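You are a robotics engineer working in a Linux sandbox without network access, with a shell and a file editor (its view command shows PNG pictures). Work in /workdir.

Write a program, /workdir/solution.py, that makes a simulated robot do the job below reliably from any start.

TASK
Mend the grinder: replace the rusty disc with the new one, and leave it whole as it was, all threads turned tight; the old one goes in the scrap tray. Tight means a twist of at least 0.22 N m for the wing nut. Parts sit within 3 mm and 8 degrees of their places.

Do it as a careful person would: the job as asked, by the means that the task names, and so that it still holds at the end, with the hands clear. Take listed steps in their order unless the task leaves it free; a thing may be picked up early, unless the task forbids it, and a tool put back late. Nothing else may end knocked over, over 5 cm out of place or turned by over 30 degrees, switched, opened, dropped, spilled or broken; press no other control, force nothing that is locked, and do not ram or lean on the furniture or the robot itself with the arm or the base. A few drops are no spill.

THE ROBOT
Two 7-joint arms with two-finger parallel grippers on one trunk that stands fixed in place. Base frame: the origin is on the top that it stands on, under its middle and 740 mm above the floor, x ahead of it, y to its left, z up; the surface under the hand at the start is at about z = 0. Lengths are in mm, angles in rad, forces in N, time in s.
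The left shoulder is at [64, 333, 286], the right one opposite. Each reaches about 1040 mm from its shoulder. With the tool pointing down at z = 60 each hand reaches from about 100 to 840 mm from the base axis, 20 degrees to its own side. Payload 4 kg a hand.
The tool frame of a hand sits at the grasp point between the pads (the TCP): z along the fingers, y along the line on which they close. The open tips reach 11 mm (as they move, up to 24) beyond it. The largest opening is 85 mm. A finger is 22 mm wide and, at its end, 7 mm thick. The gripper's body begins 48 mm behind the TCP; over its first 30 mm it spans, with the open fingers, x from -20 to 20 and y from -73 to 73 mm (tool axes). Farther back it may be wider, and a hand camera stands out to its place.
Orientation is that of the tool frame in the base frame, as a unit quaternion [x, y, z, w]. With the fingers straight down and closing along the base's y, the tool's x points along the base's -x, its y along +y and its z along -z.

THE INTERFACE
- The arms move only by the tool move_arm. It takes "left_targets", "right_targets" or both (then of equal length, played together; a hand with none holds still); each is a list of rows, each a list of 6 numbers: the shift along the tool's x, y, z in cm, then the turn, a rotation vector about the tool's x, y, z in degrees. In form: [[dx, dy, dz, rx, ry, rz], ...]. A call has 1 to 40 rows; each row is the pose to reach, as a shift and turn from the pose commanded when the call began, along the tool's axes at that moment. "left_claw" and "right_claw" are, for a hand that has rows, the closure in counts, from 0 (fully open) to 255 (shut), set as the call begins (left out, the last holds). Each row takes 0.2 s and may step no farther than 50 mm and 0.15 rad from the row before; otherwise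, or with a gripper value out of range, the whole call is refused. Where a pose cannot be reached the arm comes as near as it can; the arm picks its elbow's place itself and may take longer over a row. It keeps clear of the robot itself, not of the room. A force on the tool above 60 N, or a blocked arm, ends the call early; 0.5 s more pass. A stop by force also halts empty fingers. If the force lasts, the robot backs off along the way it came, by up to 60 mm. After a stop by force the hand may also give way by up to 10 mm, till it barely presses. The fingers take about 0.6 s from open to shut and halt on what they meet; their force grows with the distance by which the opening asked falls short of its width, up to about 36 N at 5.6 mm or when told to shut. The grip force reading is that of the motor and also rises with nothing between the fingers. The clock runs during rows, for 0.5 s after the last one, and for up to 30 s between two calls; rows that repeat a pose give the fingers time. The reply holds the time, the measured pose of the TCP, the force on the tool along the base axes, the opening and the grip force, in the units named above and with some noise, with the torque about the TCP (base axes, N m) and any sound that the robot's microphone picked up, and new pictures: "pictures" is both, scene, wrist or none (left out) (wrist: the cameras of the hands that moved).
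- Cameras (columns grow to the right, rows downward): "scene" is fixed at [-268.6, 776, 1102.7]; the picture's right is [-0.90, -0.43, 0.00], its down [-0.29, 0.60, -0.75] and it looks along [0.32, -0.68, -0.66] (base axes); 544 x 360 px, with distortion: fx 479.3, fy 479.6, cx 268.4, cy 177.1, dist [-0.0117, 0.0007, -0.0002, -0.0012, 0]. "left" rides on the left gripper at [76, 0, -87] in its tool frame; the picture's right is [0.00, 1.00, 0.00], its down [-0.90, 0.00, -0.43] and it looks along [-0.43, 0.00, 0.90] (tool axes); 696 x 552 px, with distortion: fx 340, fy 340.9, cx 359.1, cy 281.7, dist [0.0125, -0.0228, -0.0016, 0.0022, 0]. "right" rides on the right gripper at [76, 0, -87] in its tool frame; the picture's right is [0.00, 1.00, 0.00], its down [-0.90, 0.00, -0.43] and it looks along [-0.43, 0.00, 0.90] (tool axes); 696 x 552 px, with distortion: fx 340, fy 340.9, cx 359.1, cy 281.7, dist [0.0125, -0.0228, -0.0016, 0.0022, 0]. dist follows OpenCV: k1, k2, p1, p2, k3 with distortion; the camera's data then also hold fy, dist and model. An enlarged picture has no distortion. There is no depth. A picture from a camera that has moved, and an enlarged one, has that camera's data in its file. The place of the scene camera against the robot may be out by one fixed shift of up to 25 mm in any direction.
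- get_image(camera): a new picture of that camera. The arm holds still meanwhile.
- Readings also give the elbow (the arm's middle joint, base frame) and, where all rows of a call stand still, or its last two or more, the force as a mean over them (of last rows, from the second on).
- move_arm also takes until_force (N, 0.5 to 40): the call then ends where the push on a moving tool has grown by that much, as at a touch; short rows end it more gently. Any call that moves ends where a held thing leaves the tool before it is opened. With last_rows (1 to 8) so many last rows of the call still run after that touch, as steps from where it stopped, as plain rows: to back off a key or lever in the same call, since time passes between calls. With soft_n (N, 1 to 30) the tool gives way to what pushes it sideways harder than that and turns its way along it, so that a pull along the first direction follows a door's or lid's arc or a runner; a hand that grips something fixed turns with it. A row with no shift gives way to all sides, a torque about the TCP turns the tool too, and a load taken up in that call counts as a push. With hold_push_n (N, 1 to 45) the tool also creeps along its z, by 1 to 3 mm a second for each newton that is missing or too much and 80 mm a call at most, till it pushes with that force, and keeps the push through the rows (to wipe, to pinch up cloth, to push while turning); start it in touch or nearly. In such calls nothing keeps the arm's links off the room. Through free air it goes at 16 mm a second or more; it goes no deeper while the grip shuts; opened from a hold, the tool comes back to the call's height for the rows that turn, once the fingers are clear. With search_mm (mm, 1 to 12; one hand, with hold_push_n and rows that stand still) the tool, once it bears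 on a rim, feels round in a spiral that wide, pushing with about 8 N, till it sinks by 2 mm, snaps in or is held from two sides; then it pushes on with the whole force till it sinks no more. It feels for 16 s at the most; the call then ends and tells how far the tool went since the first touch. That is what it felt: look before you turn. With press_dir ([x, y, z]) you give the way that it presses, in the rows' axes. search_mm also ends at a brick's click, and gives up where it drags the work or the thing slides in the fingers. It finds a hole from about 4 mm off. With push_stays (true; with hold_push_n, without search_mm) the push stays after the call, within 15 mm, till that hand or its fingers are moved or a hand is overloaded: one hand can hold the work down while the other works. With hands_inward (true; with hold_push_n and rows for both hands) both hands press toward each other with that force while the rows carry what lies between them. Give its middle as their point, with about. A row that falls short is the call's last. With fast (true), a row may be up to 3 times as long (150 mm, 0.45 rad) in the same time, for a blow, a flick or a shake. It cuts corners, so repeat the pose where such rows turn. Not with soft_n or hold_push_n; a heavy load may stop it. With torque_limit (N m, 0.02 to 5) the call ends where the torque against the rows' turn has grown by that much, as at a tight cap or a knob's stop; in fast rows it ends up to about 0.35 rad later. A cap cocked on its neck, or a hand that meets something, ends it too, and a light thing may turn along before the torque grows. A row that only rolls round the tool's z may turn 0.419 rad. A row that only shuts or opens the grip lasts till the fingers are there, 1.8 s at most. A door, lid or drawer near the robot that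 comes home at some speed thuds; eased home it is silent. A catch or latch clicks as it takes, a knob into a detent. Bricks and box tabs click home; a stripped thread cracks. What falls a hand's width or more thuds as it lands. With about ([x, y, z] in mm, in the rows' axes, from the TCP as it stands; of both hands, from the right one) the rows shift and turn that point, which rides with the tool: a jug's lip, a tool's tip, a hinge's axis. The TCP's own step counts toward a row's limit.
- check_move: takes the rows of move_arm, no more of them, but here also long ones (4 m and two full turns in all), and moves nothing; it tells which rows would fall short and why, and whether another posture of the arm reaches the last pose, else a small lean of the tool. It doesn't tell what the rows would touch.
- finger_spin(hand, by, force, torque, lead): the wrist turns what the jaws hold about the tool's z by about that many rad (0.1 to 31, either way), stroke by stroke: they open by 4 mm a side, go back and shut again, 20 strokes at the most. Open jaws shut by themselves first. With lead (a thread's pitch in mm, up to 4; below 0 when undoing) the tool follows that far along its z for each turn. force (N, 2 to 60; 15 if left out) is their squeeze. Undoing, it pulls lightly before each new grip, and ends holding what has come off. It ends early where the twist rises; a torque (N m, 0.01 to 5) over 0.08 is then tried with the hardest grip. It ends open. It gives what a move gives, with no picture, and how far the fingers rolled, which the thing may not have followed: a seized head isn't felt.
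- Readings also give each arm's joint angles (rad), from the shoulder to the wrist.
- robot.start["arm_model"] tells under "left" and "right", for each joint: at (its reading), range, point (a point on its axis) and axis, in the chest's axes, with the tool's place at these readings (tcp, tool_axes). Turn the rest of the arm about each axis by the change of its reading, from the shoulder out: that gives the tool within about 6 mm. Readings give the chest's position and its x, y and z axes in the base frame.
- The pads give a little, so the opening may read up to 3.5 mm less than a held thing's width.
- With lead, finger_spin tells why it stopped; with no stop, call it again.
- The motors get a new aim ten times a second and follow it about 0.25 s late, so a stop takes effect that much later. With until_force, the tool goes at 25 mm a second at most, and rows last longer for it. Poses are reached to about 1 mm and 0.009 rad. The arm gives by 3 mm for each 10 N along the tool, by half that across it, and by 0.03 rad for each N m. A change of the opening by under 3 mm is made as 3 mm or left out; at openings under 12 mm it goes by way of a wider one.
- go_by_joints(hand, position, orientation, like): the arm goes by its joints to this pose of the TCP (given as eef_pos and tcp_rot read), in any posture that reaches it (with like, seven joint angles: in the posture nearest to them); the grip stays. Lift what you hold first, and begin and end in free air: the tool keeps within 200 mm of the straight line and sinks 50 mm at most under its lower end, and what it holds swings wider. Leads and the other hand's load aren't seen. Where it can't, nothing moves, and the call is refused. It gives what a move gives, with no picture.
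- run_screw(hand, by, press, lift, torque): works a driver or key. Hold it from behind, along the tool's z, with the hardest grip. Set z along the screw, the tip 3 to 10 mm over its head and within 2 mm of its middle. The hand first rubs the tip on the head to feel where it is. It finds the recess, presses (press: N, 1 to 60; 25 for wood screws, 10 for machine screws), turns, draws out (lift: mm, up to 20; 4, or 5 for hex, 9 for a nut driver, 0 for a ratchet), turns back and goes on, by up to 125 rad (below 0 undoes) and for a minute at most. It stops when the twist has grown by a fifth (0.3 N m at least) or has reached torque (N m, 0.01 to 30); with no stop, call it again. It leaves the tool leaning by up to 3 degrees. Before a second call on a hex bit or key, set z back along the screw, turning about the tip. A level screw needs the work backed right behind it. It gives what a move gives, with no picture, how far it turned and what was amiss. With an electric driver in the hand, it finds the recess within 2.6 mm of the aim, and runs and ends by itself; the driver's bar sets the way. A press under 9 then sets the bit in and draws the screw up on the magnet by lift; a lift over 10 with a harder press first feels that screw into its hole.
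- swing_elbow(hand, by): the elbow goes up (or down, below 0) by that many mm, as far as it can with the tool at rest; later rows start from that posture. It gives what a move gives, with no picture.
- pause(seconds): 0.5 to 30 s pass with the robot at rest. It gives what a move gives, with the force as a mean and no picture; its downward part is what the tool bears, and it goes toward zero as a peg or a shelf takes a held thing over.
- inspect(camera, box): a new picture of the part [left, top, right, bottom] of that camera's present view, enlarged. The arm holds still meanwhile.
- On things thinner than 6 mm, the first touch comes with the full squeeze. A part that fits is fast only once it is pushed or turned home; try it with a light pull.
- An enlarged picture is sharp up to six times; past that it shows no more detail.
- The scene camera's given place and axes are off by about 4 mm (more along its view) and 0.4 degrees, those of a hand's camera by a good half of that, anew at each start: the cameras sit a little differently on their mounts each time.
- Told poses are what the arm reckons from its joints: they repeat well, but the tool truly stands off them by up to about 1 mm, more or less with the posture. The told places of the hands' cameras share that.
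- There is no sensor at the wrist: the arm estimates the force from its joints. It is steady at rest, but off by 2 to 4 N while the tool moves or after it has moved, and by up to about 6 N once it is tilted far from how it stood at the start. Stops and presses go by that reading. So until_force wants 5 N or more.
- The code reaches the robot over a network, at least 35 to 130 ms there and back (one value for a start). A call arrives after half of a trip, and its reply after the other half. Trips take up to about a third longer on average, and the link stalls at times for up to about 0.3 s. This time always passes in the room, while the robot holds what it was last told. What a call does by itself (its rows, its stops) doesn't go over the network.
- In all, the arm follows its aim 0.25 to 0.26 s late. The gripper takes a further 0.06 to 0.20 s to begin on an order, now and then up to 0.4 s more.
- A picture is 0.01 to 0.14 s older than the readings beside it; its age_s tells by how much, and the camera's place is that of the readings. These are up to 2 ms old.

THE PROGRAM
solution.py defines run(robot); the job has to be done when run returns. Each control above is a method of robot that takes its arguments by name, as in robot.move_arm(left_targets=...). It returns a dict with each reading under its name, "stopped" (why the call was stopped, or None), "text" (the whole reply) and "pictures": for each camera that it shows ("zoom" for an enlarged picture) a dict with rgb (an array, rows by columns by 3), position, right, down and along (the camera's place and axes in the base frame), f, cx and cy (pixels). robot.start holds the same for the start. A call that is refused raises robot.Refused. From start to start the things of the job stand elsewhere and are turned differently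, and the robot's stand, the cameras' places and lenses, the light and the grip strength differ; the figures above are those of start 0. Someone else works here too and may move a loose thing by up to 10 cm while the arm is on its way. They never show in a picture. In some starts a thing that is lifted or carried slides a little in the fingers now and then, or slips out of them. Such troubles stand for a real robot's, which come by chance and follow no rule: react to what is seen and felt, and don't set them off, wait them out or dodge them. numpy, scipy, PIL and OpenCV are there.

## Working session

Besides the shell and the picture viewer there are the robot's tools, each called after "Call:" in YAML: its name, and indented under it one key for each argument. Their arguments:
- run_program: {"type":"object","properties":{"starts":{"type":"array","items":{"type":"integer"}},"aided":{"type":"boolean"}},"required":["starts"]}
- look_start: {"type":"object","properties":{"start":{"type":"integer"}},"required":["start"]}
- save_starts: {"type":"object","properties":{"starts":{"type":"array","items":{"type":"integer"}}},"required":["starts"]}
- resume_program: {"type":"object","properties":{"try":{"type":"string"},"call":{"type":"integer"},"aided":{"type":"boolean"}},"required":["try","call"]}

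Start 0 reads:
clock: 0.0
left_eef_pos: [373.4, -48.6, 462.0]
left_tcp_rot: [-0.001, 1.0, -0.001, 0.001]
left_wrist_force: [-0.5, -0.2, 0.1]
left_torque: [0.06, -0.1, 0.03]
left_opening: 85.2
left_finger_force: 0.1
left_joint angles: [0.967, 0.489, 0.216, 0.716, -0.108, 1.943, 2.325]
left_elbow: [176.9, 169.8, 656.8]
right_eef_pos: [304.3, -449.4, 427.5]
right_tcp_rot: [0.0, 1.0, 0.001, -0.001]
right_wrist_force: [0.2, 0.3, -0.1]
right_torque: [-0.04, 0.04, -0.02]
right_opening: 85.2
right_finger_force: 0.0
right_joint angles: [-0.853, -0.093, -0.34, 1.555, -0.031, 1.676, -2.628]
right_elbow: [29.1, -303.1, 705.0]
chest position: [-0.1, -0.0, 285.8]
chest axes: [[1.0, 0.0004, 0.0], [-0.0004, 1.0, 0.0], [0.0, 0.0, 1.0]]
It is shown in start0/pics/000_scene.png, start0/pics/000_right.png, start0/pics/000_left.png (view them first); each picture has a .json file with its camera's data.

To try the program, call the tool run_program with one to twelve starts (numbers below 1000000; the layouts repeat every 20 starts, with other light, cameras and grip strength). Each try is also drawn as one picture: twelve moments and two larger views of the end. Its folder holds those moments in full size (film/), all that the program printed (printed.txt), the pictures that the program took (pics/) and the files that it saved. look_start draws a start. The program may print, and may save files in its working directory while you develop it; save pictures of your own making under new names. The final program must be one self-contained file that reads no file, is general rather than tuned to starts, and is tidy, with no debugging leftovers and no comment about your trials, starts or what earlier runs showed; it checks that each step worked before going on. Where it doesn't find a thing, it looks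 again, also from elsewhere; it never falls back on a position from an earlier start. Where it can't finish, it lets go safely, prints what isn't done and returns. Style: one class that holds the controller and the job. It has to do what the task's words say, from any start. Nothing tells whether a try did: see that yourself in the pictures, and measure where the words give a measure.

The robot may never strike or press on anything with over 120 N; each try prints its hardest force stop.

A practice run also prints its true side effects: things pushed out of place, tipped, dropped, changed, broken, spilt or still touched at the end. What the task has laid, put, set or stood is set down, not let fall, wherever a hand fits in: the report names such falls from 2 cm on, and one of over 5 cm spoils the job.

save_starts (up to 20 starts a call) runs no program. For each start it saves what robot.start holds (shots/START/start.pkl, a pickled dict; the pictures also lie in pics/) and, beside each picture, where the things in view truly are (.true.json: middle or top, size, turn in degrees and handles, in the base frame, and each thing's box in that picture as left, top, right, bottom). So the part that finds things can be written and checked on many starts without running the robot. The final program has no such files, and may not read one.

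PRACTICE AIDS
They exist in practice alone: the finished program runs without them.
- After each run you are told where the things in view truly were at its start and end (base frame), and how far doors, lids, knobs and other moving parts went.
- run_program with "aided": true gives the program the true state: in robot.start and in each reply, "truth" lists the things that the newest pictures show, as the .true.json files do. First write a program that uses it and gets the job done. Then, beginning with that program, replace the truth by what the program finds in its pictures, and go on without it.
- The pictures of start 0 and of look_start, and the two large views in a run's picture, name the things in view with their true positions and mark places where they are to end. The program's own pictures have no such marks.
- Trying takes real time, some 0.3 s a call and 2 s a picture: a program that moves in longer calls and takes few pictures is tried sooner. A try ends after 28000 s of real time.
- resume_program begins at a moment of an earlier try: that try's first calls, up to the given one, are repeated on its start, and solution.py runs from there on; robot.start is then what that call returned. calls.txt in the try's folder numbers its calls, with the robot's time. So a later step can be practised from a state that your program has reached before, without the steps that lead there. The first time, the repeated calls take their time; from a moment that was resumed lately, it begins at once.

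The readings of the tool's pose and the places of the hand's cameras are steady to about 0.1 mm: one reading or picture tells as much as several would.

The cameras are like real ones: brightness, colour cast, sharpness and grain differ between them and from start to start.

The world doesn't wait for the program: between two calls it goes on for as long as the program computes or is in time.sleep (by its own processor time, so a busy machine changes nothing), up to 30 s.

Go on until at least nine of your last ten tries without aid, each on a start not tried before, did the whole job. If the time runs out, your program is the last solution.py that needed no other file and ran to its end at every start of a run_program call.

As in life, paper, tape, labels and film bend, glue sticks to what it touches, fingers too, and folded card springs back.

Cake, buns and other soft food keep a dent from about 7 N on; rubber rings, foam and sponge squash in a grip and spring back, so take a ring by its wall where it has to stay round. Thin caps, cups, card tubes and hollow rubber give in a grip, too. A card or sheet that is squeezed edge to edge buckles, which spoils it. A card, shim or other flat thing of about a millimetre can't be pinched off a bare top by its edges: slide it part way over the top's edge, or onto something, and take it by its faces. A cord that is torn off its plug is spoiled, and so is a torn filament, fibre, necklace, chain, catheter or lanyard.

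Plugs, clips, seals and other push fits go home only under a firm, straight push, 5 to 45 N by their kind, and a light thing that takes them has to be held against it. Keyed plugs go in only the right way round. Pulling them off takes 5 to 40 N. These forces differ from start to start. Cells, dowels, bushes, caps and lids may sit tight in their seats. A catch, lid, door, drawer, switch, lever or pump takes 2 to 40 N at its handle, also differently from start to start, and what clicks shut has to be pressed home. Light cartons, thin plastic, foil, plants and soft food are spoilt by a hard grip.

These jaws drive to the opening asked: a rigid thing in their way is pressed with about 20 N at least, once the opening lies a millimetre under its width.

```bash
cd /workdir; ls -laR . | head -50; for f in start0/pics/*.json; do echo $f; cat $f; echo; done; nproc; free -g; python3 --version
```

```text
.:
total 16
drwxr-xr-x  4 agent agent 4096 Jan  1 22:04 .
drwxr-xr-x 22 root  root  4096 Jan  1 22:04 ..
drwxr-xr-x  2 agent agent 4096 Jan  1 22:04 pics
drwxr-xr-x  3 agent agent 4096 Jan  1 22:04 start0

./pics:
total 8
drwxr-xr-x 2 agent agent 4096 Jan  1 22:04 .
drwxr-xr-x 4 agent agent 4096 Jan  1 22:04 ..

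./start0:
total 12
drwxr-xr-x 3 agent agent 4096 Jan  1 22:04 .
drwxr-xr-x 4 agent agent 4096 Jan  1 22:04 ..
drwxr-xr-x 2 agent agent 4096 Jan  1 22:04 pics

./start0/pics:
total 1216
drwxr-xr-x 2 agent agent   4096 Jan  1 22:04 .
drwxr-xr-x 3 agent agent   4096 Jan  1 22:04 ..
-rw-r--r-- 1 agent agent    270 Jan  1  1970 000_left.json
-rw-r--r-- 1 agent agent 465449 Jan  1  1970 000_left.png
-rw-r--r-- 1 agent agent    272 Jan  1  1970 000_right.json
-rw-r--r-- 1 agent agent 462933 Jan  1  1970 000_right.png
-rw-r--r-- 1 agent agent    275 Jan  1  1970 000_scene.json
-rw-r--r-- 1 agent agent 289093 Jan  1  1970 000_scene.png
start0/pics/000_left.json
{"position": [297.4, -49.7, 547.9], "right": [-0.001, 1.0, -0.0022], "down": [0.9024, 0.0018, 0.431], "along": [0.431, -0.0015, -0.9024], "f": 340.0, "cx": 359.1, "cy": 281.7, "fy": 340.9, "dist": [0.0125, -0.0228, -0.0016, 0.0022, 0], "model": "radial", "age_s": 0.101}
start0/pics/000_right.json
{"position": [228.3, -450.2, 515.1], "right": [-0.0002, 1.0, 0.0013], "down": [0.9041, -0.0004, 0.4273], "along": [0.4273, 0.0012, -0.9041], "f": 340.0, "cx": 359.1, "cy": 281.7, "fy": 340.9, "dist": [0.0125, -0.0228, -0.0016, 0.0022, 0], "model": "radial", "age_s": 0.11}
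start0/pics/000_scene.json
{"position": [-268.6, 776.0, 1102.7], "right": [-0.9018, -0.4321, 0.0], "down": [-0.286, 0.597, -0.7496], "along": [0.3239, -0.676, -0.6619], "f": 479.3, "cx": 268.4, "cy": 177.1, "fy": 479.6, "dist": [-0.0117, 0.0007, -0.0002, -0.0012, 0], "model": "radial", "age_s": 0.104}
2
               total        used        free      shared  buff/cache   available
Mem:               3           0           3           0           0           3
Swap:              0           0           0
Python 3.13.15
```

View /workdir/start0/pics/000_scene.png

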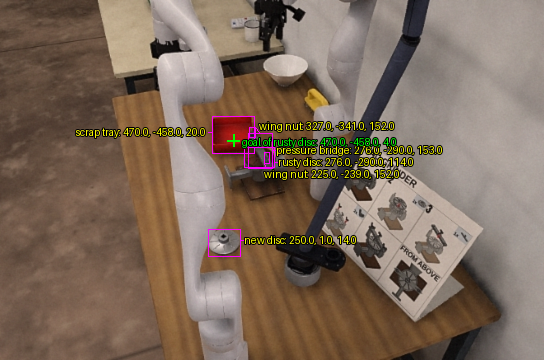

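View /workdir/start0/pics/000_right.png

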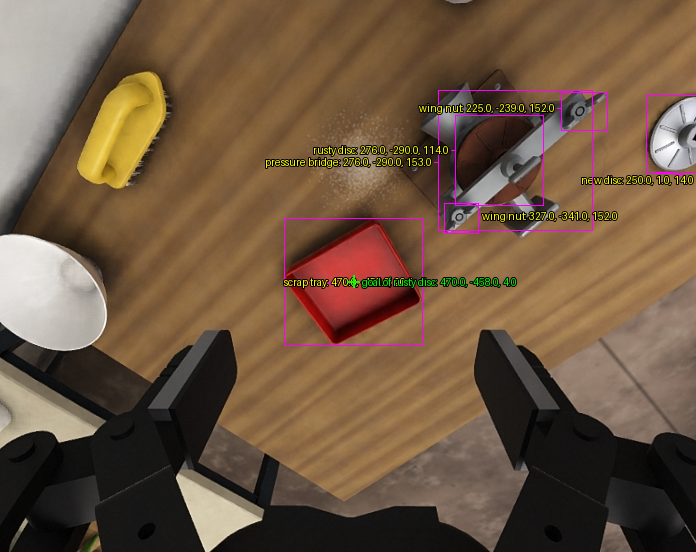

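View /workdir/start0/pics/000_left.png

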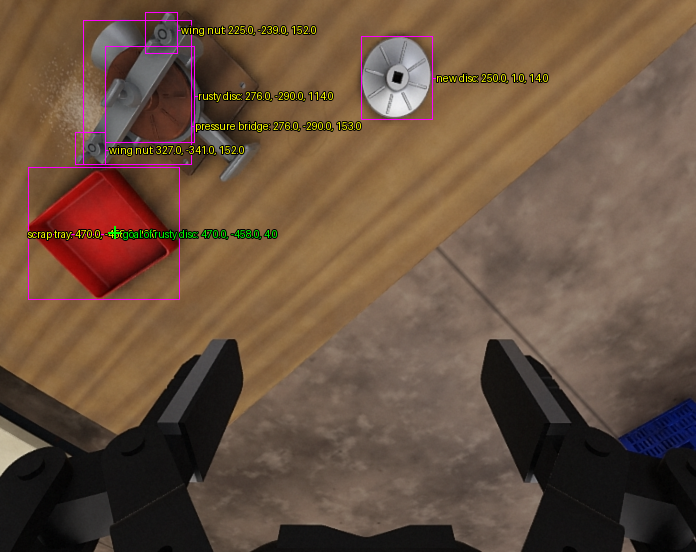

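Call:
save_starts:
  starts: [0,1,2,3,4,5,6,7,8,9,10,11,12,13,14,15,16,17,18,19]

```text
shots/0: start.pkl, pics/000_scene.true.json, pics/000_right.true.json, pics/000_left.true.json
shots/1: start.pkl, pics/000_scene.true.json, pics/000_right.true.json, pics/000_left.true.json
shots/2: start.pkl, pics/000_scene.true.json, pics/000_right.true.json, pics/000_left.true.json
shots/3: start.pkl, pics/000_scene.true.json, pics/000_right.true.json, pics/000_left.true.json
shots/4: start.pkl, pics/000_scene.true.json, pics/000_right.true.json, pics/000_left.true.json
shots/5: start.pkl, pics/000_scene.true.json, pics/000_right.true.json, pics/000_left.true.json
shots/6: start.pkl, pics/000_scene.true.json, pics/000_right.true.json, pics/000_left.true.json
shots/7: start.pkl, pics/000_scene.true.json, pics/000_right.true.json, pics/000_left.true.json
shots/8: start.pkl, pics/000_scene.true.json, pics/000_right.true.json, pics/000_left.true.json
shots/9: start.pkl, pics/000_scene.true.json, pics/000_right.true.json, pics/000_left.true.json
shots/10: start.pkl, pics/000_scene.true.json, pics/000_right.true.json, pics/000_left.true.json
shots/11: start.pkl, pics/000_scene.true.json, pics/000_right.true.json, pics/000_left.true.json
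shots/12: start.pkl, pics/000_scene.true.json, pics/000_right.true.json, pics/000_left.true.json
shots/13: start.pkl, pics/000_scene.true.json, pics/000_right.true.json, pics/000_left.true.json
shots/14: start.pkl, pics/000_scene.true.json, pics/000_right.true.json, pics/000_left.true.json
shots/15: start.pkl, pics/000_scene.true.json, pics/000_right.true.json, pics/000_left.true.json
shots/16: start.pkl, pics/000_scene.true.json, pics/000_right.true.json, pics/000_left.true.json
shots/17: start.pkl, pics/000_scene.true.json, pics/000_right.true.json, pics/000_left.true.json
shots/18: start.pkl, pics/000_scene.true.json, pics/000_right.true.json, pics/000_left.true.json
shots/19: start.pkl, pics/000_scene.true.json, pics/000_right.true.json, pics/000_left.true.json
```

```bash
cd /workdir; ls -la shots/0 shots/0/pics; for f in shots/0/pics/*.true.json; do echo $f; cat $f; echo; done; python3 -c "
import pickle
d=pickle.load(open('shots/0/start.pkl','rb'))
for k,v in d.items():
    if k=='pictures':
        for c,p in v.items():
            print(c,{a:(b if a!='rgb' else b.shape) for a,b in p.items()})
    else: print(k,repr(v))
"; python3 -c "import cv2,scipy,numpy,PIL; print(cv2.__version__,scipy.__version__,numpy.__version__,PIL.__version__)"; pip list 2>/dev/null
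```

```text
shots/0:
total 2844
drwxr-xr-x  3 agent agent    4096 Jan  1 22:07 .
drwxr-xr-x 22 agent agent    4096 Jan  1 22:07 ..
drwxr-xr-x  2 agent agent    4096 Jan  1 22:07 pics
-rw-r--r--  1 agent agent 2897667 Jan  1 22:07 start.pkl

shots/0/pics:
total 1272
drwxr-xr-x 2 agent agent   4096 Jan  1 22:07 .
drwxr-xr-x 3 agent agent   4096 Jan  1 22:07 ..
-rw-r--r-- 1 agent agent    270 Jan  1  1970 000_left.json
-rw-r--r-- 1 agent agent 483611 Jan  1  1970 000_left.png
-rw-r--r-- 1 agent agent   1120 Jan  1  1970 000_left.true.json
-rw-r--r-- 1 agent agent    272 Jan  1  1970 000_right.json
-rw-r--r-- 1 agent agent 479264 Jan  1  1970 000_right.png
-rw-r--r-- 1 agent agent   1125 Jan  1  1970 000_right.true.json
-rw-r--r-- 1 agent agent    275 Jan  1  1970 000_scene.json
-rw-r--r-- 1 agent agent 294958 Jan  1  1970 000_scene.png
-rw-r--r-- 1 agent agent   1128 Jan  1  1970 000_scene.true.json
shots/0/pics/000_left.true.json
{"time_s": 0.0, "things": [{"name": "new disc", "centre": [250.0, 1.0, 14.0], "size": [95.0, 95.0, 28.0], "yaw": 76.0, "tilt": 0, "foot_top_z": [0.0, 28.0], "box": [361, 36, 432, 119]}, {"name": "pressure bridge", "centre": [276.0, -290.0, 153.0], "size": [172.0, 24.0, 46.0], "yaw": 135.0, "tilt": 0, "foot_top_z": [130.0, 176.0], "box": [83, 20, 191, 164]}, {"name": "wing nut", "centre": [327.0, -341.0, 152.0], "size": [42.0, 17.0, 22.0], "yaw": 135.0, "tilt": 0, "foot_top_z": [141.0, 163.0], "box": [75, 132, 105, 164]}, {"name": "wing nut", "centre": [225.0, -239.0, 152.0], "size": [42.0, 17.0, 22.0], "yaw": 135.0, "tilt": 0, "foot_top_z": [141.0, 163.0], "box": [145, 12, 177, 53]}, {"name": "rusty disc", "centre": [276.0, -290.0, 114.0], "size": [95.0, 95.0, 28.0], "yaw": 135.0, "tilt": 0, "foot_top_z": [100.0, 128.0], "box": [105, 46, 194, 142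]}, {"name": "scrap tray", "top": [470.0, -458.0, 4.0], "size": [164.0, 144.0], "yaw": 121.0}, {"name": "scrap tray", "centre": [470.0, -458.0, 20.0], "size": [170.0, 150.0, 40.0], "yaw": 121.0, "tilt": 0, "foot_top_z": [0.0, 40.0], "box": [28, 167, 179, 299]}]}
shots/0/pics/000_right.true.json
{"time_s": 0.0, "things": [{"name": "new disc", "centre": [250.0, 1.0, 14.0], "size": [95.0, 95.0, 28.0], "yaw": 76.0, "tilt": 0, "foot_top_z": [0.0, 28.0], "box": [646, 95, 721, 172]}, {"name": "pressure bridge", "centre": [276.0, -290.0, 153.0], "size": [172.0, 24.0, 46.0], "yaw": 135.0, "tilt": 0, "foot_top_z": [130.0, 176.0], "box": [438, 90, 592, 230]}, {"name": "wing nut", "centre": [327.0, -341.0, 152.0], "size": [42.0, 17.0, 22.0], "yaw": 135.0, "tilt": 0, "foot_top_z": [141.0, 163.0], "box": [444, 203, 478, 233]}, {"name": "wing nut", "centre": [225.0, -239.0, 152.0], "size": [42.0, 17.0, 22.0], "yaw": 135.0, "tilt": 0, "foot_top_z": [141.0, 163.0], "box": [561, 92, 607, 130]}, {"name": "rusty disc", "centre": [276.0, -290.0, 114.0], "size": [95.0, 95.0, 28.0], "yaw": 135.0, "tilt": 0, "foot_top_z": [100.0, 128.0], "box": [455, 115, 543, 205]}, {"name": "scrap tray", "top": [470.0, -458.0, 4.0], "size": [164.0, 144.0], "yaw": 121.0}, {"name": "scrap tray", "centre": [470.0, -458.0, 20.0], "size": [170.0, 150.0, 40.0], "yaw": 121.0, "tilt": 0, "foot_top_z": [0.0, 40.0], "box": [284, 218, 422, 345]}]}
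shots/0/pics/000_scene.true.json
{"time_s": 0.0, "things": [{"name": "new disc", "centre": [250.0, 1.0, 14.0], "size": [95.0, 95.0, 28.0], "yaw": 76.0, "tilt": 0, "foot_top_z": [0.0, 28.0], "box": [208, 229, 240, 256]}, {"name": "pressure bridge", "centre": [276.0, -290.0, 153.0], "size": [172.0, 24.0, 46.0], "yaw": 135.0, "tilt": 0, "foot_top_z": [130.0, 176.0], "box": [248, 133, 272, 168]}, {"name": "wing nut", "centre": [327.0, -341.0, 152.0], "size": [42.0, 17.0, 22.0], "yaw": 135.0, "tilt": 0, "foot_top_z": [141.0, 163.0], "box": [249, 127, 255, 137]}, {"name": "wing nut", "centre": [225.0, -239.0, 152.0], "size": [42.0, 17.0, 22.0], "yaw": 135.0, "tilt": 0, "foot_top_z": [141.0, 163.0], "box": [264, 152, 269, 163]}, {"name": "rusty disc", "centre": [276.0, -290.0, 114.0], "size": [95.0, 95.0, 28.0], "yaw": 135.0, "tilt": 0, "foot_top_z": [100.0, 128.0], "box": [244, 147, 274, 167]}, {"name": "scrap tray", "top": [470.0, -458.0, 4.0], "size": [164.0, 144.0], "yaw": 121.0}, {"name": "scrap tray", "centre": [470.0, -458.0, 20.0], "size": [170.0, 150.0, 40.0], "yaw": 121.0, "tilt": 0, "foot_top_z": [0.0, 40.0], "box": [212, 116, 254, 153]}]}
stopped None
text 'clock: 0.0\nleft_eef_pos: [373.4, -48.6, 462.0]\nleft_tcp_rot: [-0.001, 1.0, -0.001, 0.001]\nleft_wrist_force: [-0.5, -0.2, 0.1]\nleft_torque: [0.06, -0.1, 0.03]\nleft_opening: 85.2\nleft_finger_force: 0.1\nleft_joint angles: [0.967, 0.489, 0.216, 0.716, -0.108, 1.943, 2.325]\nleft_elbow: [176.9, 169.8, 656.8]\nright_eef_pos: [304.3, -449.4, 427.5]\nright_tcp_rot: [0.0, 1.0, 0.001, -0.001]\nright_wrist_force: [0.2, 0.3, -0.1]\nright_torque: [-0.04, 0.04, -0.02]\nright_opening: 85.2\nright_finger_force: 0.0\nright_joint angles: [-0.853, -0.093, -0.34, 1.555, -0.031, 1.676, -2.628]\nright_elbow: [29.1, -303.1, 705.0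]\nchest position: [-0.1, -0.0, 285.8]\nchest axes: [[1.0, 0.0004, 0.0], [-0.0004, 1.0, 0.0], [0.0, 0.0, 1.0]]'
clock 0.0
left_eef_pos [373.4, -48.6, 462.0]
left_tcp_rot [-0.001, 1.0, -0.001, 0.001]
left_wrist_force [-0.5, -0.2, 0.1]
left_torque [0.06, -0.1, 0.03]
left_opening 85.2
left_finger_force 0.1
left_joint angles [0.967, 0.489, 0.216, 0.716, -0.108, 1.943, 2.325]
left_elbow [176.9, 169.8, 656.8]
right_eef_pos [304.3, -449.4, 427.5]
right_tcp_rot [0.0, 1.0, 0.001, -0.001]
right_wrist_force [0.2, 0.3, -0.1]
right_torque [-0.04, 0.04, -0.02]
right_opening 85.2
right_finger_force 0.0
right_joint angles [-0.853, -0.093, -0.34, 1.555, -0.031, 1.676, -2.628]
right_elbow [29.1, -303.1, 705.0]
chest position [-0.1, -0.0, 285.8]
chest axes [[1.0, 0.0004, 0.0], [-0.0004, 1.0, 0.0], [0.0, 0.0, 1.0]]
scene {'position': array([-268.6,  776. , 1102.7]), 'right': array([-0.9018, -0.4321,  0.    ]), 'down': array([-0.286 ,  0.597 , -0.7496]), 'along': array([ 0.3239, -0.676 , -0.6619]), 'f': 479.3, 'cx': 268.4, 'cy': 177.1, 'fy': 479.6, 'dist': array([-0.0117,  0.0007, -0.0002, -0.0012,  0.    ]), 'model': 'radial', 'age_s': 0.104, 'rgb': (360, 544, 3)}
right {'position': array([ 228.3, -450.2,  515.1]), 'right': array([-2.0e-04,  1.0e+00,  1.3e-03]), 'down': array([ 9.041e-01, -4.000e-04,  4.273e-01]), 'along': array([ 0.4273,  0.0012, -0.9041]), 'f': 340.0, 'cx': 359.1, 'cy': 281.7, 'fy': 340.9, 'dist': array([ 0.0125, -0.0228, -0.0016,  0.0022,  0.    ]), 'model': 'radial', 'age_s': 0.11, 'rgb': (552, 696, 3)}
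left {'position': array([297.4, -49.7, 547.9]), 'right': array([-0.001 ,  1.    , -0.0022]), 'down': array([0.9024, 0.0018, 0.431 ]), 'along': array([ 0.431 , -0.0015, -0.9024]), 'f': 340.0, 'cx': 359.1, 'cy': 281.7, 'fy': 340.9, 'dist': array([ 0.0125, -0.0228, -0.0016,  0.0022,  0.    ]), 'model': 'radial', 'age_s': 0.101, 'rgb': (552, 696, 3)}
arm_model {'left': {'at': [0.96761, 0.48799, 0.2159, 0.71489, -0.10786, 1.94308, 2.32478], 'range': [[-3.05433, 3.05433], [-2.19911, 2.19911], [-3.05433, 3.05433], [0.03491, 2.53073], [-3.05433, 3.05433], [-2.04204, 2.04204], [-3.05433, 3.05433]], 'point': [[60.0, 330.0, -128.3], [64.4, 333.0, 0.0], [125.6, 255.4, 185.9], [177.2, 169.7, 371.0], [305.6, 23.9, 446.8], [373.0, -48.0, 485.7], [373.2, -48.5, 318.2]], 'axis': [[0.0, 0.0, -1.0], [0.8235, 0.5673, 0.0], [0.266, -0.3861, 0.8833], [0.6971, 0.7099, 0.1004], [0.6374, -0.6777, 0.3667], [0.7284, 0.6852, 0.0002], [0.0023, -0.0022, -1.0]], 'slides': [False, False, False, False, False, False, False], 'tcp': [373.5, -48.8, 176.2], 'tool_axes': [[-1.0, -0.0009, -0.0023], [-0.0009, 1.0, -0.0022], [0.0023, -0.0022, -1.0]]}, 'right': {'at': [-0.85416, -0.09303, -0.33982, 1.55491, -0.03176, 1.67639, -2.62916], 'range': [[-3.05433, 3.05433], [-2.19911, 2.19911], [-3.05433, 3.05433], [0.03491, 2.53073], [-3.05433, 3.05433], [-2.04204, 2.04204], [-3.05433, 3.05433]], 'point': [[60.0, -330.0, -128.3], [55.9, -333.5, 0.0], [38.3, -323.0, 209.5], [28.6, -302.7, 418.8], [212.4, -398.9, 440.1], [304.4, -450.4, 451.0], [304.2, -450.0, 283.6]], 'axis': [[0.0, 0.0, 1.0], [0.754, 0.6568, 0.0], [0.061, -0.07, -0.9957], [0.493, 0.8695, -0.0309], [-0.8668, 0.4878, -0.1033], [0.4904, 0.8715, 0.0006], [0.0015, -0.0016, 1.0]], 'slides': [False, False, False, False, False, False, False], 'tcp': [304.0, -449.7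, 141.5], 'tool_axes': [[-1.0, 0.0, 0.0015], [0.0, 1.0, 0.0016], [-0.0015, 0.0016, -1.0]]}}
4.12.0 1.16.1 2.3.5 12.3.0
```

```bash
cd /workdir; python3 -c "
import json,pickle,numpy as np
for s in range(20):
    seen={}
    for c in ['scene','left','right']:
        t=json.load(open(f'shots/{s}/pics/000_{c}.true.json'))
        for th in t['things']:
            if 'centre' in th:
                k=(th['name'],tuple(th['centre']))
                seen.setdefault(k,[th,''])[1]+=c[0]
    d=pickle.load(open(f'shots/{s}/start.pkl','rb'))
    print('---',s,'L',d['left_eef_pos'],'R',d['right_eef_pos'],'chest',d['chest position'],'scene',d['pictures']['scene']['position'],d['pictures']['scene']['f'],d['pictures']['left']['f'],d['pictures']['left']['rgb'].shape)
    for k,(th,c) in seen.items(): print('   ',th['name'],th['centre'],th['size'],th['yaw'],th['tilt'],th['foot_top_z'],c)
"
mkdir -p dev; python3 -c "
from PIL import Image
for part in range(2):
    im=Image.new('RGB',(544*3,360*4))
    for i in range(10):
        s=part*10+i
        im.paste(Image.open(f'shots/{s}/pics/000_scene.png'),((i%3)*544,(i//3)*360))
    im.save(f'dev/scenes{part}.png')
"
```

```text
--- 0 L [373.4, -48.6, 462.0] R [304.3, -449.4, 427.5] chest [-0.1, -0.0, 285.8] scene [-268.6  776.  1102.7] 479.3 340.0 (552, 696, 3)
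    new disc [250.0, 1.0, 14.0] [95.0, 95.0, 28.0] 76.0 0 [0.0, 28.0] slr
    pressure bridge [276.0, -290.0, 153.0] [172.0, 24.0, 46.0] 135.0 0 [130.0, 176.0] slr
    wing nut [327.0, -341.0, 152.0] [42.0, 17.0, 22.0] 135.0 0 [141.0, 163.0] slr
    wing nut [225.0, -239.0, 152.0] [42.0, 17.0, 22.0] 135.0 0 [141.0, 163.0] slr
    rusty disc [276.0, -290.0, 114.0] [95.0, 95.0, 28.0] 135.0 0 [100.0, 128.0] slr
    scrap tray [470.0, -458.0, 20.0] [170.0, 150.0, 40.0] 121.0 0 [0.0, 40.0] slr
--- 1 L [459.3, -23.1, 380.2] R [358.4, -408.4, 422.4] chest [-0.0, -0.1, 285.8] scene [-91.7 272.4 933.6] 339.8 340.0 (552, 696, 3)
    new disc [299.0, -436.0, 14.0] [95.0, 95.0, 28.0] -5.0 0 [0.0, 28.0] slr
    pressure bridge [260.0, -200.0, 153.0] [172.0, 24.0, 46.0] -90.0 0 [130.0, 176.0] slr
    wing nut [260.0, -128.0, 152.0] [42.0, 17.0, 22.0] -90.0 0 [141.0, 163.0] slr
    wing nut [260.0, -272.0, 152.0] [42.0, 17.0, 22.0] -90.0 0 [141.0, 163.0] slr
    rusty disc [260.0, -200.0, 114.0] [95.0, 95.0, 28.0] -90.0 0 [100.0, 128.0] slr
    scrubbing brush [610.0, 103.0, 42.0] [163.0, 63.0, 84.0] -84.0 0 [0.0, 84.0] slr
    leaflet [527.0, -554.0, 133.0] [420.0, 193.0, 265.0] -93.0 0 [0.0, 265.0] slr
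--- 2 L [374.9, 26.3, 461.3] R [285.7, -245.1, 435.3] chest [-0.1, -0.0, 285.9] scene [-165.5 -448.7 1370.5] 479.3 340.0 (552, 696, 3)
    new disc [307.0, -292.0, 14.0] [95.0, 95.0, 28.0] 21.0 0 [0.0, 28.0] slr
    pressure bridge [219.0, -64.0, 153.0] [172.0, 24.0, 46.0] -45.0 0 [130.0, 176.0] slr
    wing nut [168.0, -13.0, 152.0] [42.0, 17.0, 22.0] -45.0 0 [141.0, 163.0] slr
    wing nut [270.0, -115.0, 152.0] [42.0, 17.0, 22.0] -45.0 0 [141.0, 163.0] slr
    rusty disc [219.0, -64.0, 114.0] [95.0, 95.0, 28.0] -45.0 0 [100.0, 128.0] slr
--- 3 L [335.2, 428.0, 444.7] R [375.9, 5.1, 402.8] chest [-0.0, 0.0, 285.7] scene [ 461.4 1037.5  649.6] 394.3 340.0 (552, 696, 3)
    new disc [180.0, 195.0, 14.0] [95.0, 95.0, 28.0] 142.0 0 [0.0, 28.0] slr
    pressure bridge [361.0, 276.0, 153.0] [172.0, 24.0, 46.0] -135.0 0 [130.0, 176.0] slr
    wing nut [412.0, 327.0, 152.0] [42.0, 17.0, 22.0] -135.0 0 [141.0, 163.0] slr
    wing nut [310.0, 225.0, 152.0] [42.0, 17.0, 22.0] -135.0 0 [141.0, 163.0] slr
    rusty disc [361.0, 276.0, 114.0] [95.0, 95.0, 28.0] -135.0 0 [100.0, 128.0] slr
    leaflet [237.0, -75.0, 133.0] [420.0, 193.0, 265.0] -143.0 0 [0.0, 265.0] slr
--- 4 L [363.2, 99.7, 385.9] R [388.8, -245.9, 356.3] chest [0.2, 0.0, 285.9] scene [-443.8  -60.1  819.8] 425.4 340.0 (552, 696, 3)
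    new disc [334.0, -234.0, 14.0] [95.0, 95.0, 28.0] -76.0 0 [0.0, 28.0] slr
    pressure bridge [290.0, -64.0, 153.0] [172.0, 24.0, 46.0] -45.0 0 [130.0, 176.0] slr
    wing nut [239.0, -13.0, 152.0] [42.0, 17.0, 22.0] -45.0 0 [141.0, 163.0] slr
    wing nut [341.0, -115.0, 152.0] [42.0, 17.0, 22.0] -45.0 0 [141.0, 163.0] slr
    rusty disc [290.0, -64.0, 114.0] [95.0, 95.0, 28.0] -45.0 0 [100.0, 128.0] slr
    scrap tray [143.0, 133.0, 20.0] [170.0, 150.0, 40.0] -33.0 0 [0.0, 40.0] slr
--- 5 L [453.2, -76.8, 331.2] R [314.1, -443.5, 436.5] chest [0.1, 0.0, 285.8] scene [-9.000e-01 -2.665e+02  1.101e+03] 429.7 340.0 (552, 696, 3)
    new disc [351.0, -439.0, 14.0] [95.0, 95.0, 28.0] -156.0 0 [0.0, 28.0] slr
    pressure bridge [360.0, -250.0, 153.0] [172.0, 24.0, 46.0] -90.0 0 [130.0, 176.0] slr
    wing nut [360.0, -178.0, 152.0] [42.0, 17.0, 22.0] -90.0 0 [141.0, 163.0] slr
    wing nut [360.0, -322.0, 152.0] [42.0, 17.0, 22.0] -90.0 0 [141.0, 163.0] slr
    rusty disc [360.0, -250.0, 114.0] [95.0, 95.0, 28.0] -90.0 0 [100.0, 128.0] slr
    scrap tray [218.0, -100.0, 20.0] [170.0, 150.0, 40.0] -117.0 0 [0.0, 40.0] slr
    scrubbing brush [710.0, 53.0, 42.0] [163.0, 63.0, 84.0] -84.0 0 [0.0, 84.0] slr
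--- 6 L [368.9, 74.4, 418.4] R [308.4, -215.2, 432.4] chest [-0.0, -0.0, 286.0] scene [ 484.3 -738.8  893.1] 479.3 340.0 (552, 696, 3)
    new disc [442.0, -208.0, 14.0] [95.0, 95.0, 28.0] 7.0 0 [0.0, 28.0] slr
    pressure bridge [290.0, -64.0, 153.0] [172.0, 24.0, 46.0] -45.0 0 [130.0, 176.0] slr
    wing nut [239.0, -13.0, 152.0] [42.0, 17.0, 22.0] -45.0 0 [141.0, 163.0] slr
    wing nut [341.0, -115.0, 152.0] [42.0, 17.0, 22.0] -45.0 0 [141.0, 163.0] slr
    rusty disc [290.0, -64.0, 114.0] [95.0, 95.0, 28.0] -45.0 0 [100.0, 128.0] slr
--- 7 L [458.3, 36.7, 359.9] R [412.6, -400.9, 391.0] chest [-0.0, 0.1, 285.7] scene [-454.  -252.6  850.1] 471.8 340.0 (552, 696, 3)
    new disc [260.0, -316.0, 14.0] [95.0, 95.0, 28.0] 72.0 0 [0.0, 28.0] slr
    pressure bridge [219.0, -64.0, 153.0] [172.0, 24.0, 46.0] -45.0 0 [130.0, 176.0] slr
    wing nut [168.0, -13.0, 152.0] [42.0, 17.0, 22.0] -45.0 0 [141.0, 163.0] slr
    wing nut [270.0, -115.0, 152.0] [42.0, 17.0, 22.0] -45.0 0 [141.0, 163.0] slr
    rusty disc [219.0, -64.0, 114.0] [95.0, 95.0, 28.0] -45.0 0 [100.0, 128.0] slr
    leaflet [592.0, -97.0, 133.0] [420.0, 193.0, 265.0] -33.0 0 [0.0, 265.0] slr
--- 8 L [368.0, 76.7, 431.9] R [304.7, -221.0, 420.7] chest [-0.0, -0.0, 285.9] scene [-140.1 -100.6 1155.5] 423.4 340.0 (552, 696, 3)
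    new disc [61.0, -199.0, 14.0] [95.0, 95.0, 28.0] -88.0 0 [0.0, 28.0] slr
    pressure bridge [260.0, -50.0, 153.0] [172.0, 24.0, 46.0] -90.0 0 [130.0, 176.0] slr
    wing nut [260.0, 22.0, 152.0] [42.0, 17.0, 22.0] -90.0 0 [141.0, 163.0] slr
    wing nut [260.0, -122.0, 152.0] [42.0, 17.0, 22.0] -90.0 0 [141.0, 163.0] slr
    rusty disc [260.0, -50.0, 114.0] [95.0, 95.0, 28.0] -90.0 0 [100.0, 128.0] slr
--- 9 L [366.7, 85.4, 374.7] R [295.1, -233.4, 418.9] chest [-0.1, 0.0, 285.6] scene [-134.8 -111.  1107. ] 479.3 340.0 (552, 696, 3)
    new disc [249.0, -244.0, 14.0] [95.0, 95.0, 28.0] -38.0 0 [0.0, 28.0] slr
    pressure bridge [260.0, -50.0, 153.0] [172.0, 24.0, 46.0] -90.0 0 [130.0, 176.0] slr
    wing nut [260.0, 22.0, 152.0] [42.0, 17.0, 22.0] -90.0 0 [141.0, 163.0] slr
    wing nut [260.0, -122.0, 152.0] [42.0, 17.0, 22.0] -90.0 0 [141.0, 163.0] slr
    rusty disc [260.0, -50.0, 114.0] [95.0, 95.0, 28.0] -90.0 0 [100.0, 128.0] slr
    scrap tray [240.0, 183.0, 20.0] [170.0, 150.0, 40.0] -124.0 0 [0.0, 40.0] slr
    leaflet [448.0, -429.0, 133.0] [420.0, 193.0, 265.0] -87.0 0 [0.0, 265.0] slr
--- 10 L [459.3, -1.0, 418.7] R [363.9, -280.5, 362.8] chest [0.2, -0.0, 285.7] scene [ 160.8 -333.8 1096.7] 479.3 340.0 (552, 696, 3)
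    new disc [536.0, -207.0, 14.0] [95.0, 95.0, 28.0] 148.0 0 [0.0, 28.0] slr
    pressure bridge [361.0, -134.0, 153.0] [172.0, 24.0, 46.0] -45.0 0 [130.0, 176.0] slr
    wing nut [310.0, -83.0, 152.0] [42.0, 17.0, 22.0] -45.0 0 [141.0, 163.0] slr
    wing nut [412.0, -185.0, 152.0] [42.0, 17.0, 22.0] -45.0 0 [141.0, 163.0] slr
    rusty disc [361.0, -134.0, 114.0] [95.0, 95.0, 28.0] -45.0 0 [100.0, 128.0] slr
    leaflet [738.0, -102.0, 133.0] [420.0, 193.0, 265.0] -41.0 0 [0.0, 265.0] slr
--- 11 L [459.4, 25.2, 387.9] R [410.3, -481.3, 386.8] chest [-0.0, -0.1, 285.7] scene [ 349.6 -694.3 1450.5] 479.3 340.0 (552, 696, 3)
    new disc [529.0, -207.0, 14.0] [95.0, 95.0, 28.0] 141.0 0 [0.0, 28.0] slr
    pressure bridge [361.0, -134.0, 153.0] [172.0, 24.0, 46.0] -45.0 0 [130.0, 176.0] slr
    wing nut [310.0, -83.0, 152.0] [42.0, 17.0, 22.0] -45.0 0 [141.0, 163.0] slr
    wing nut [412.0, -185.0, 152.0] [42.0, 17.0, 22.0] -45.0 0 [141.0, 163.0] slr
    rusty disc [361.0, -134.0, 114.0] [95.0, 95.0, 28.0] -45.0 0 [100.0, 128.0] slr
--- 12 L [459.8, -16.4, 386.1] R [357.5, -288.8, 406.7] chest [0.1, 0.0, 285.7] scene [  59.  -593.4 1422.8] 479.3 340.0 (552, 696, 3)
    new disc [458.0, -331.0, 14.0] [95.0, 95.0, 28.0] -43.0 0 [0.0, 28.0] slr
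    pressure bridge [361.0, -134.0, 153.0] [172.0, 24.0, 46.0] -45.0 0 [130.0, 176.0] slr
    wing nut [310.0, -83.0, 152.0] [42.0, 17.0, 22.0] -45.0 0 [141.0, 163.0] slr
    wing nut [412.0, -185.0, 152.0] [42.0, 17.0, 22.0] -45.0 0 [141.0, 163.0] slr
    rusty disc [361.0, -134.0, 114.0] [95.0, 95.0, 28.0] -45.0 0 [100.0, 128.0] slr
    scrap tray [264.0, 89.0, 20.0] [170.0, 150.0, 40.0] -55.0 0 [0.0, 40.0] slr
--- 13 L [459.4, 21.5, 412.9] R [432.3, -393.2, 374.7] chest [-0.0, -0.0, 285.8] scene [-343.3 -180.1  856.5] 479.3 340.0 (552, 696, 3)
    new disc [359.0, -342.0, 14.0] [95.0, 95.0, 28.0] 96.0 0 [0.0, 28.0] slr
    pressure bridge [361.0, -134.0, 153.0] [172.0, 24.0, 46.0] -45.0 0 [130.0, 176.0] slr
    wing nut [310.0, -83.0, 152.0] [42.0, 17.0, 22.0] -45.0 0 [141.0, 163.0] slr
    wing nut [412.0, -185.0, 152.0] [42.0, 17.0, 22.0] -45.0 0 [141.0, 163.0] slr
    rusty disc [361.0, -134.0, 114.0] [95.0, 95.0, 28.0] -45.0 0 [100.0, 128.0] slr
--- 14 L [307.1, 448.2, 421.3] R [376.0, 8.9, 331.1] chest [0.1, 0.0, 286.0] scene [ 281.8 -757.   444.8] 409.3 340.0 (552, 696, 3)
    new disc [241.0, 119.0, 14.0] [95.0, 95.0, 28.0] -53.0 0 [0.0, 28.0] slr
    pressure bridge [310.0, 300.0, 153.0] [172.0, 24.0, 46.0] -90.0 0 [130.0, 176.0] slr
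    wing nut [310.0, 372.0, 152.0] [42.0, 17.0, 22.0] -90.0 0 [141.0, 163.0] slr
    wing nut [310.0, 228.0, 152.0] [42.0, 17.0, 22.0] -90.0 0 [141.0, 163.0] slr
    rusty disc [310.0, 300.0, 114.0] [95.0, 95.0, 28.0] -90.0 0 [100.0, 128.0] slr
    leaflet [547.0, -93.0, 133.0] [420.0, 193.0, 265.0] -76.0 0 [0.0, 265.0] slr
    scrap tray [266.0, 528.0, 20.0] [170.0, 150.0, 40.0] -89.0 0 [0.0, 40.0] slr
--- 15 L [456.5, 50.1, 391.9] R [329.4, -181.4, 403.7] chest [0.1, -0.1, 285.7] scene [-1.0000e+00 -2.8130e+02  1.3997e+03] 479.3 340.0 (552, 696, 3)
    new disc [389.0, -201.0, 14.0] [95.0, 95.0, 28.0] 115.0 0 [0.0, 28.0] slr
    pressure bridge [290.0, -64.0, 153.0] [172.0, 24.0, 46.0] -45.0 0 [130.0, 176.0] slr
    wing nut [239.0, -13.0, 152.0] [42.0, 17.0, 22.0] -45.0 0 [141.0, 163.0] slr
    wing nut [341.0, -115.0, 152.0] [42.0, 17.0, 22.0] -45.0 0 [141.0, 163.0] slr
    rusty disc [290.0, -64.0, 114.0] [95.0, 95.0, 28.0] -45.0 0 [100.0, 128.0] slr
    leaflet [660.0, -77.0, 133.0] [420.0, 193.0, 265.0] -62.0 0 [0.0, 265.0] slr
--- 16 L [368.6, 73.1, 391.3] R [379.6, -259.7, 357.1] chest [-0.1, -0.1, 285.8] scene [ -78.1 -118.  1141.2] 451.9 340.0 (552, 696, 3)
    new disc [106.0, -157.0, 14.0] [95.0, 95.0, 28.0] -12.0 0 [0.0, 28.0] slr
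    pressure bridge [260.0, -50.0, 153.0] [172.0, 24.0, 46.0] -90.0 0 [130.0, 176.0] slr
    wing nut [260.0, 22.0, 152.0] [42.0, 17.0, 22.0] -90.0 0 [141.0, 163.0] slr
    wing nut [260.0, -122.0, 152.0] [42.0, 17.0, 22.0] -90.0 0 [141.0, 163.0] slr
    rusty disc [260.0, -50.0, 114.0] [95.0, 95.0, 28.0] -90.0 0 [100.0, 128.0] slr
    leaflet [475.0, -442.0, 133.0] [420.0, 193.0, 265.0] -99.0 0 [0.0, 265.0] slr
--- 17 L [458.1, 36.1, 382.5] R [306.8, -342.8, 452.0] chest [0.1, -0.1, 285.7] scene [ 574.  -909.6  803. ] 479.3 340.0 (552, 696, 3)
    new disc [483.0, -327.0, 14.0] [95.0, 95.0, 28.0] 170.0 0 [0.0, 28.0] slr
    pressure bridge [361.0, -134.0, 153.0] [172.0, 24.0, 46.0] -45.0 0 [130.0, 176.0] slr
    wing nut [310.0, -83.0, 152.0] [42.0, 17.0, 22.0] -45.0 0 [141.0, 163.0] slr
    wing nut [412.0, -185.0, 152.0] [42.0, 17.0, 22.0] -45.0 0 [141.0, 163.0] slr
    rusty disc [361.0, -134.0, 114.0] [95.0, 95.0, 28.0] -45.0 0 [100.0, 128.0] slr
    scrap tray [254.0, 86.0, 20.0] [170.0, 150.0, 40.0] -48.0 0 [0.0, 40.0] slr
--- 18 L [344.5, 524.3, 372.9] R [371.8, 61.5, 331.2] chest [-0.0, 0.0, 285.8] scene [-585.4 1372.6 1121. ] 479.3 340.0 (552, 696, 3)
    new disc [195.0, 101.0, 14.0] [95.0, 95.0, 28.0] 117.0 0 [0.0, 28.0] slr
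    pressure bridge [360.0, 250.0, 153.0] [172.0, 24.0, 46.0] -90.0 0 [130.0, 176.0] slr
    wing nut [360.0, 322.0, 152.0] [42.0, 17.0, 22.0] -90.0 0 [141.0, 163.0] slr
    wing nut [360.0, 178.0, 152.0] [42.0, 17.0, 22.0] -90.0 0 [141.0, 163.0] slr
    rusty disc [360.0, 250.0, 114.0] [95.0, 95.0, 28.0] -90.0 0 [100.0, 128.0] slr
    leaflet [617.0, -51.0, 133.0] [420.0, 193.0, 265.0] -84.0 0 [0.0, 265.0] slr
    scrap tray [298.0, 466.0, 20.0] [170.0, 150.0, 40.0] -53.0 0 [0.0, 40.0] slr
--- 19 L [362.1, 102.2, 443.5] R [489.1, -411.6, 358.2] chest [-0.0, 0.1, 285.9] scene [-198.7 -171.9  909.9] 475.4 340.0 (552, 696, 3)
    new disc [403.0, -212.0, 14.0] [95.0, 95.0, 28.0] 163.0 0 [0.0, 28.0] slr
    pressure bridge [290.0, -64.0, 153.0] [172.0, 24.0, 46.0] -45.0 0 [130.0, 176.0] slr
    wing nut [239.0, -13.0, 152.0] [42.0, 17.0, 22.0] -45.0 0 [141.0, 163.0] slr
    wing nut [341.0, -115.0, 152.0] [42.0, 17.0, 22.0] -45.0 0 [141.0, 163.0] slr
    rusty disc [290.0, -64.0, 114.0] [95.0, 95.0, 28.0] -45.0 0 [100.0, 128.0] slr
```

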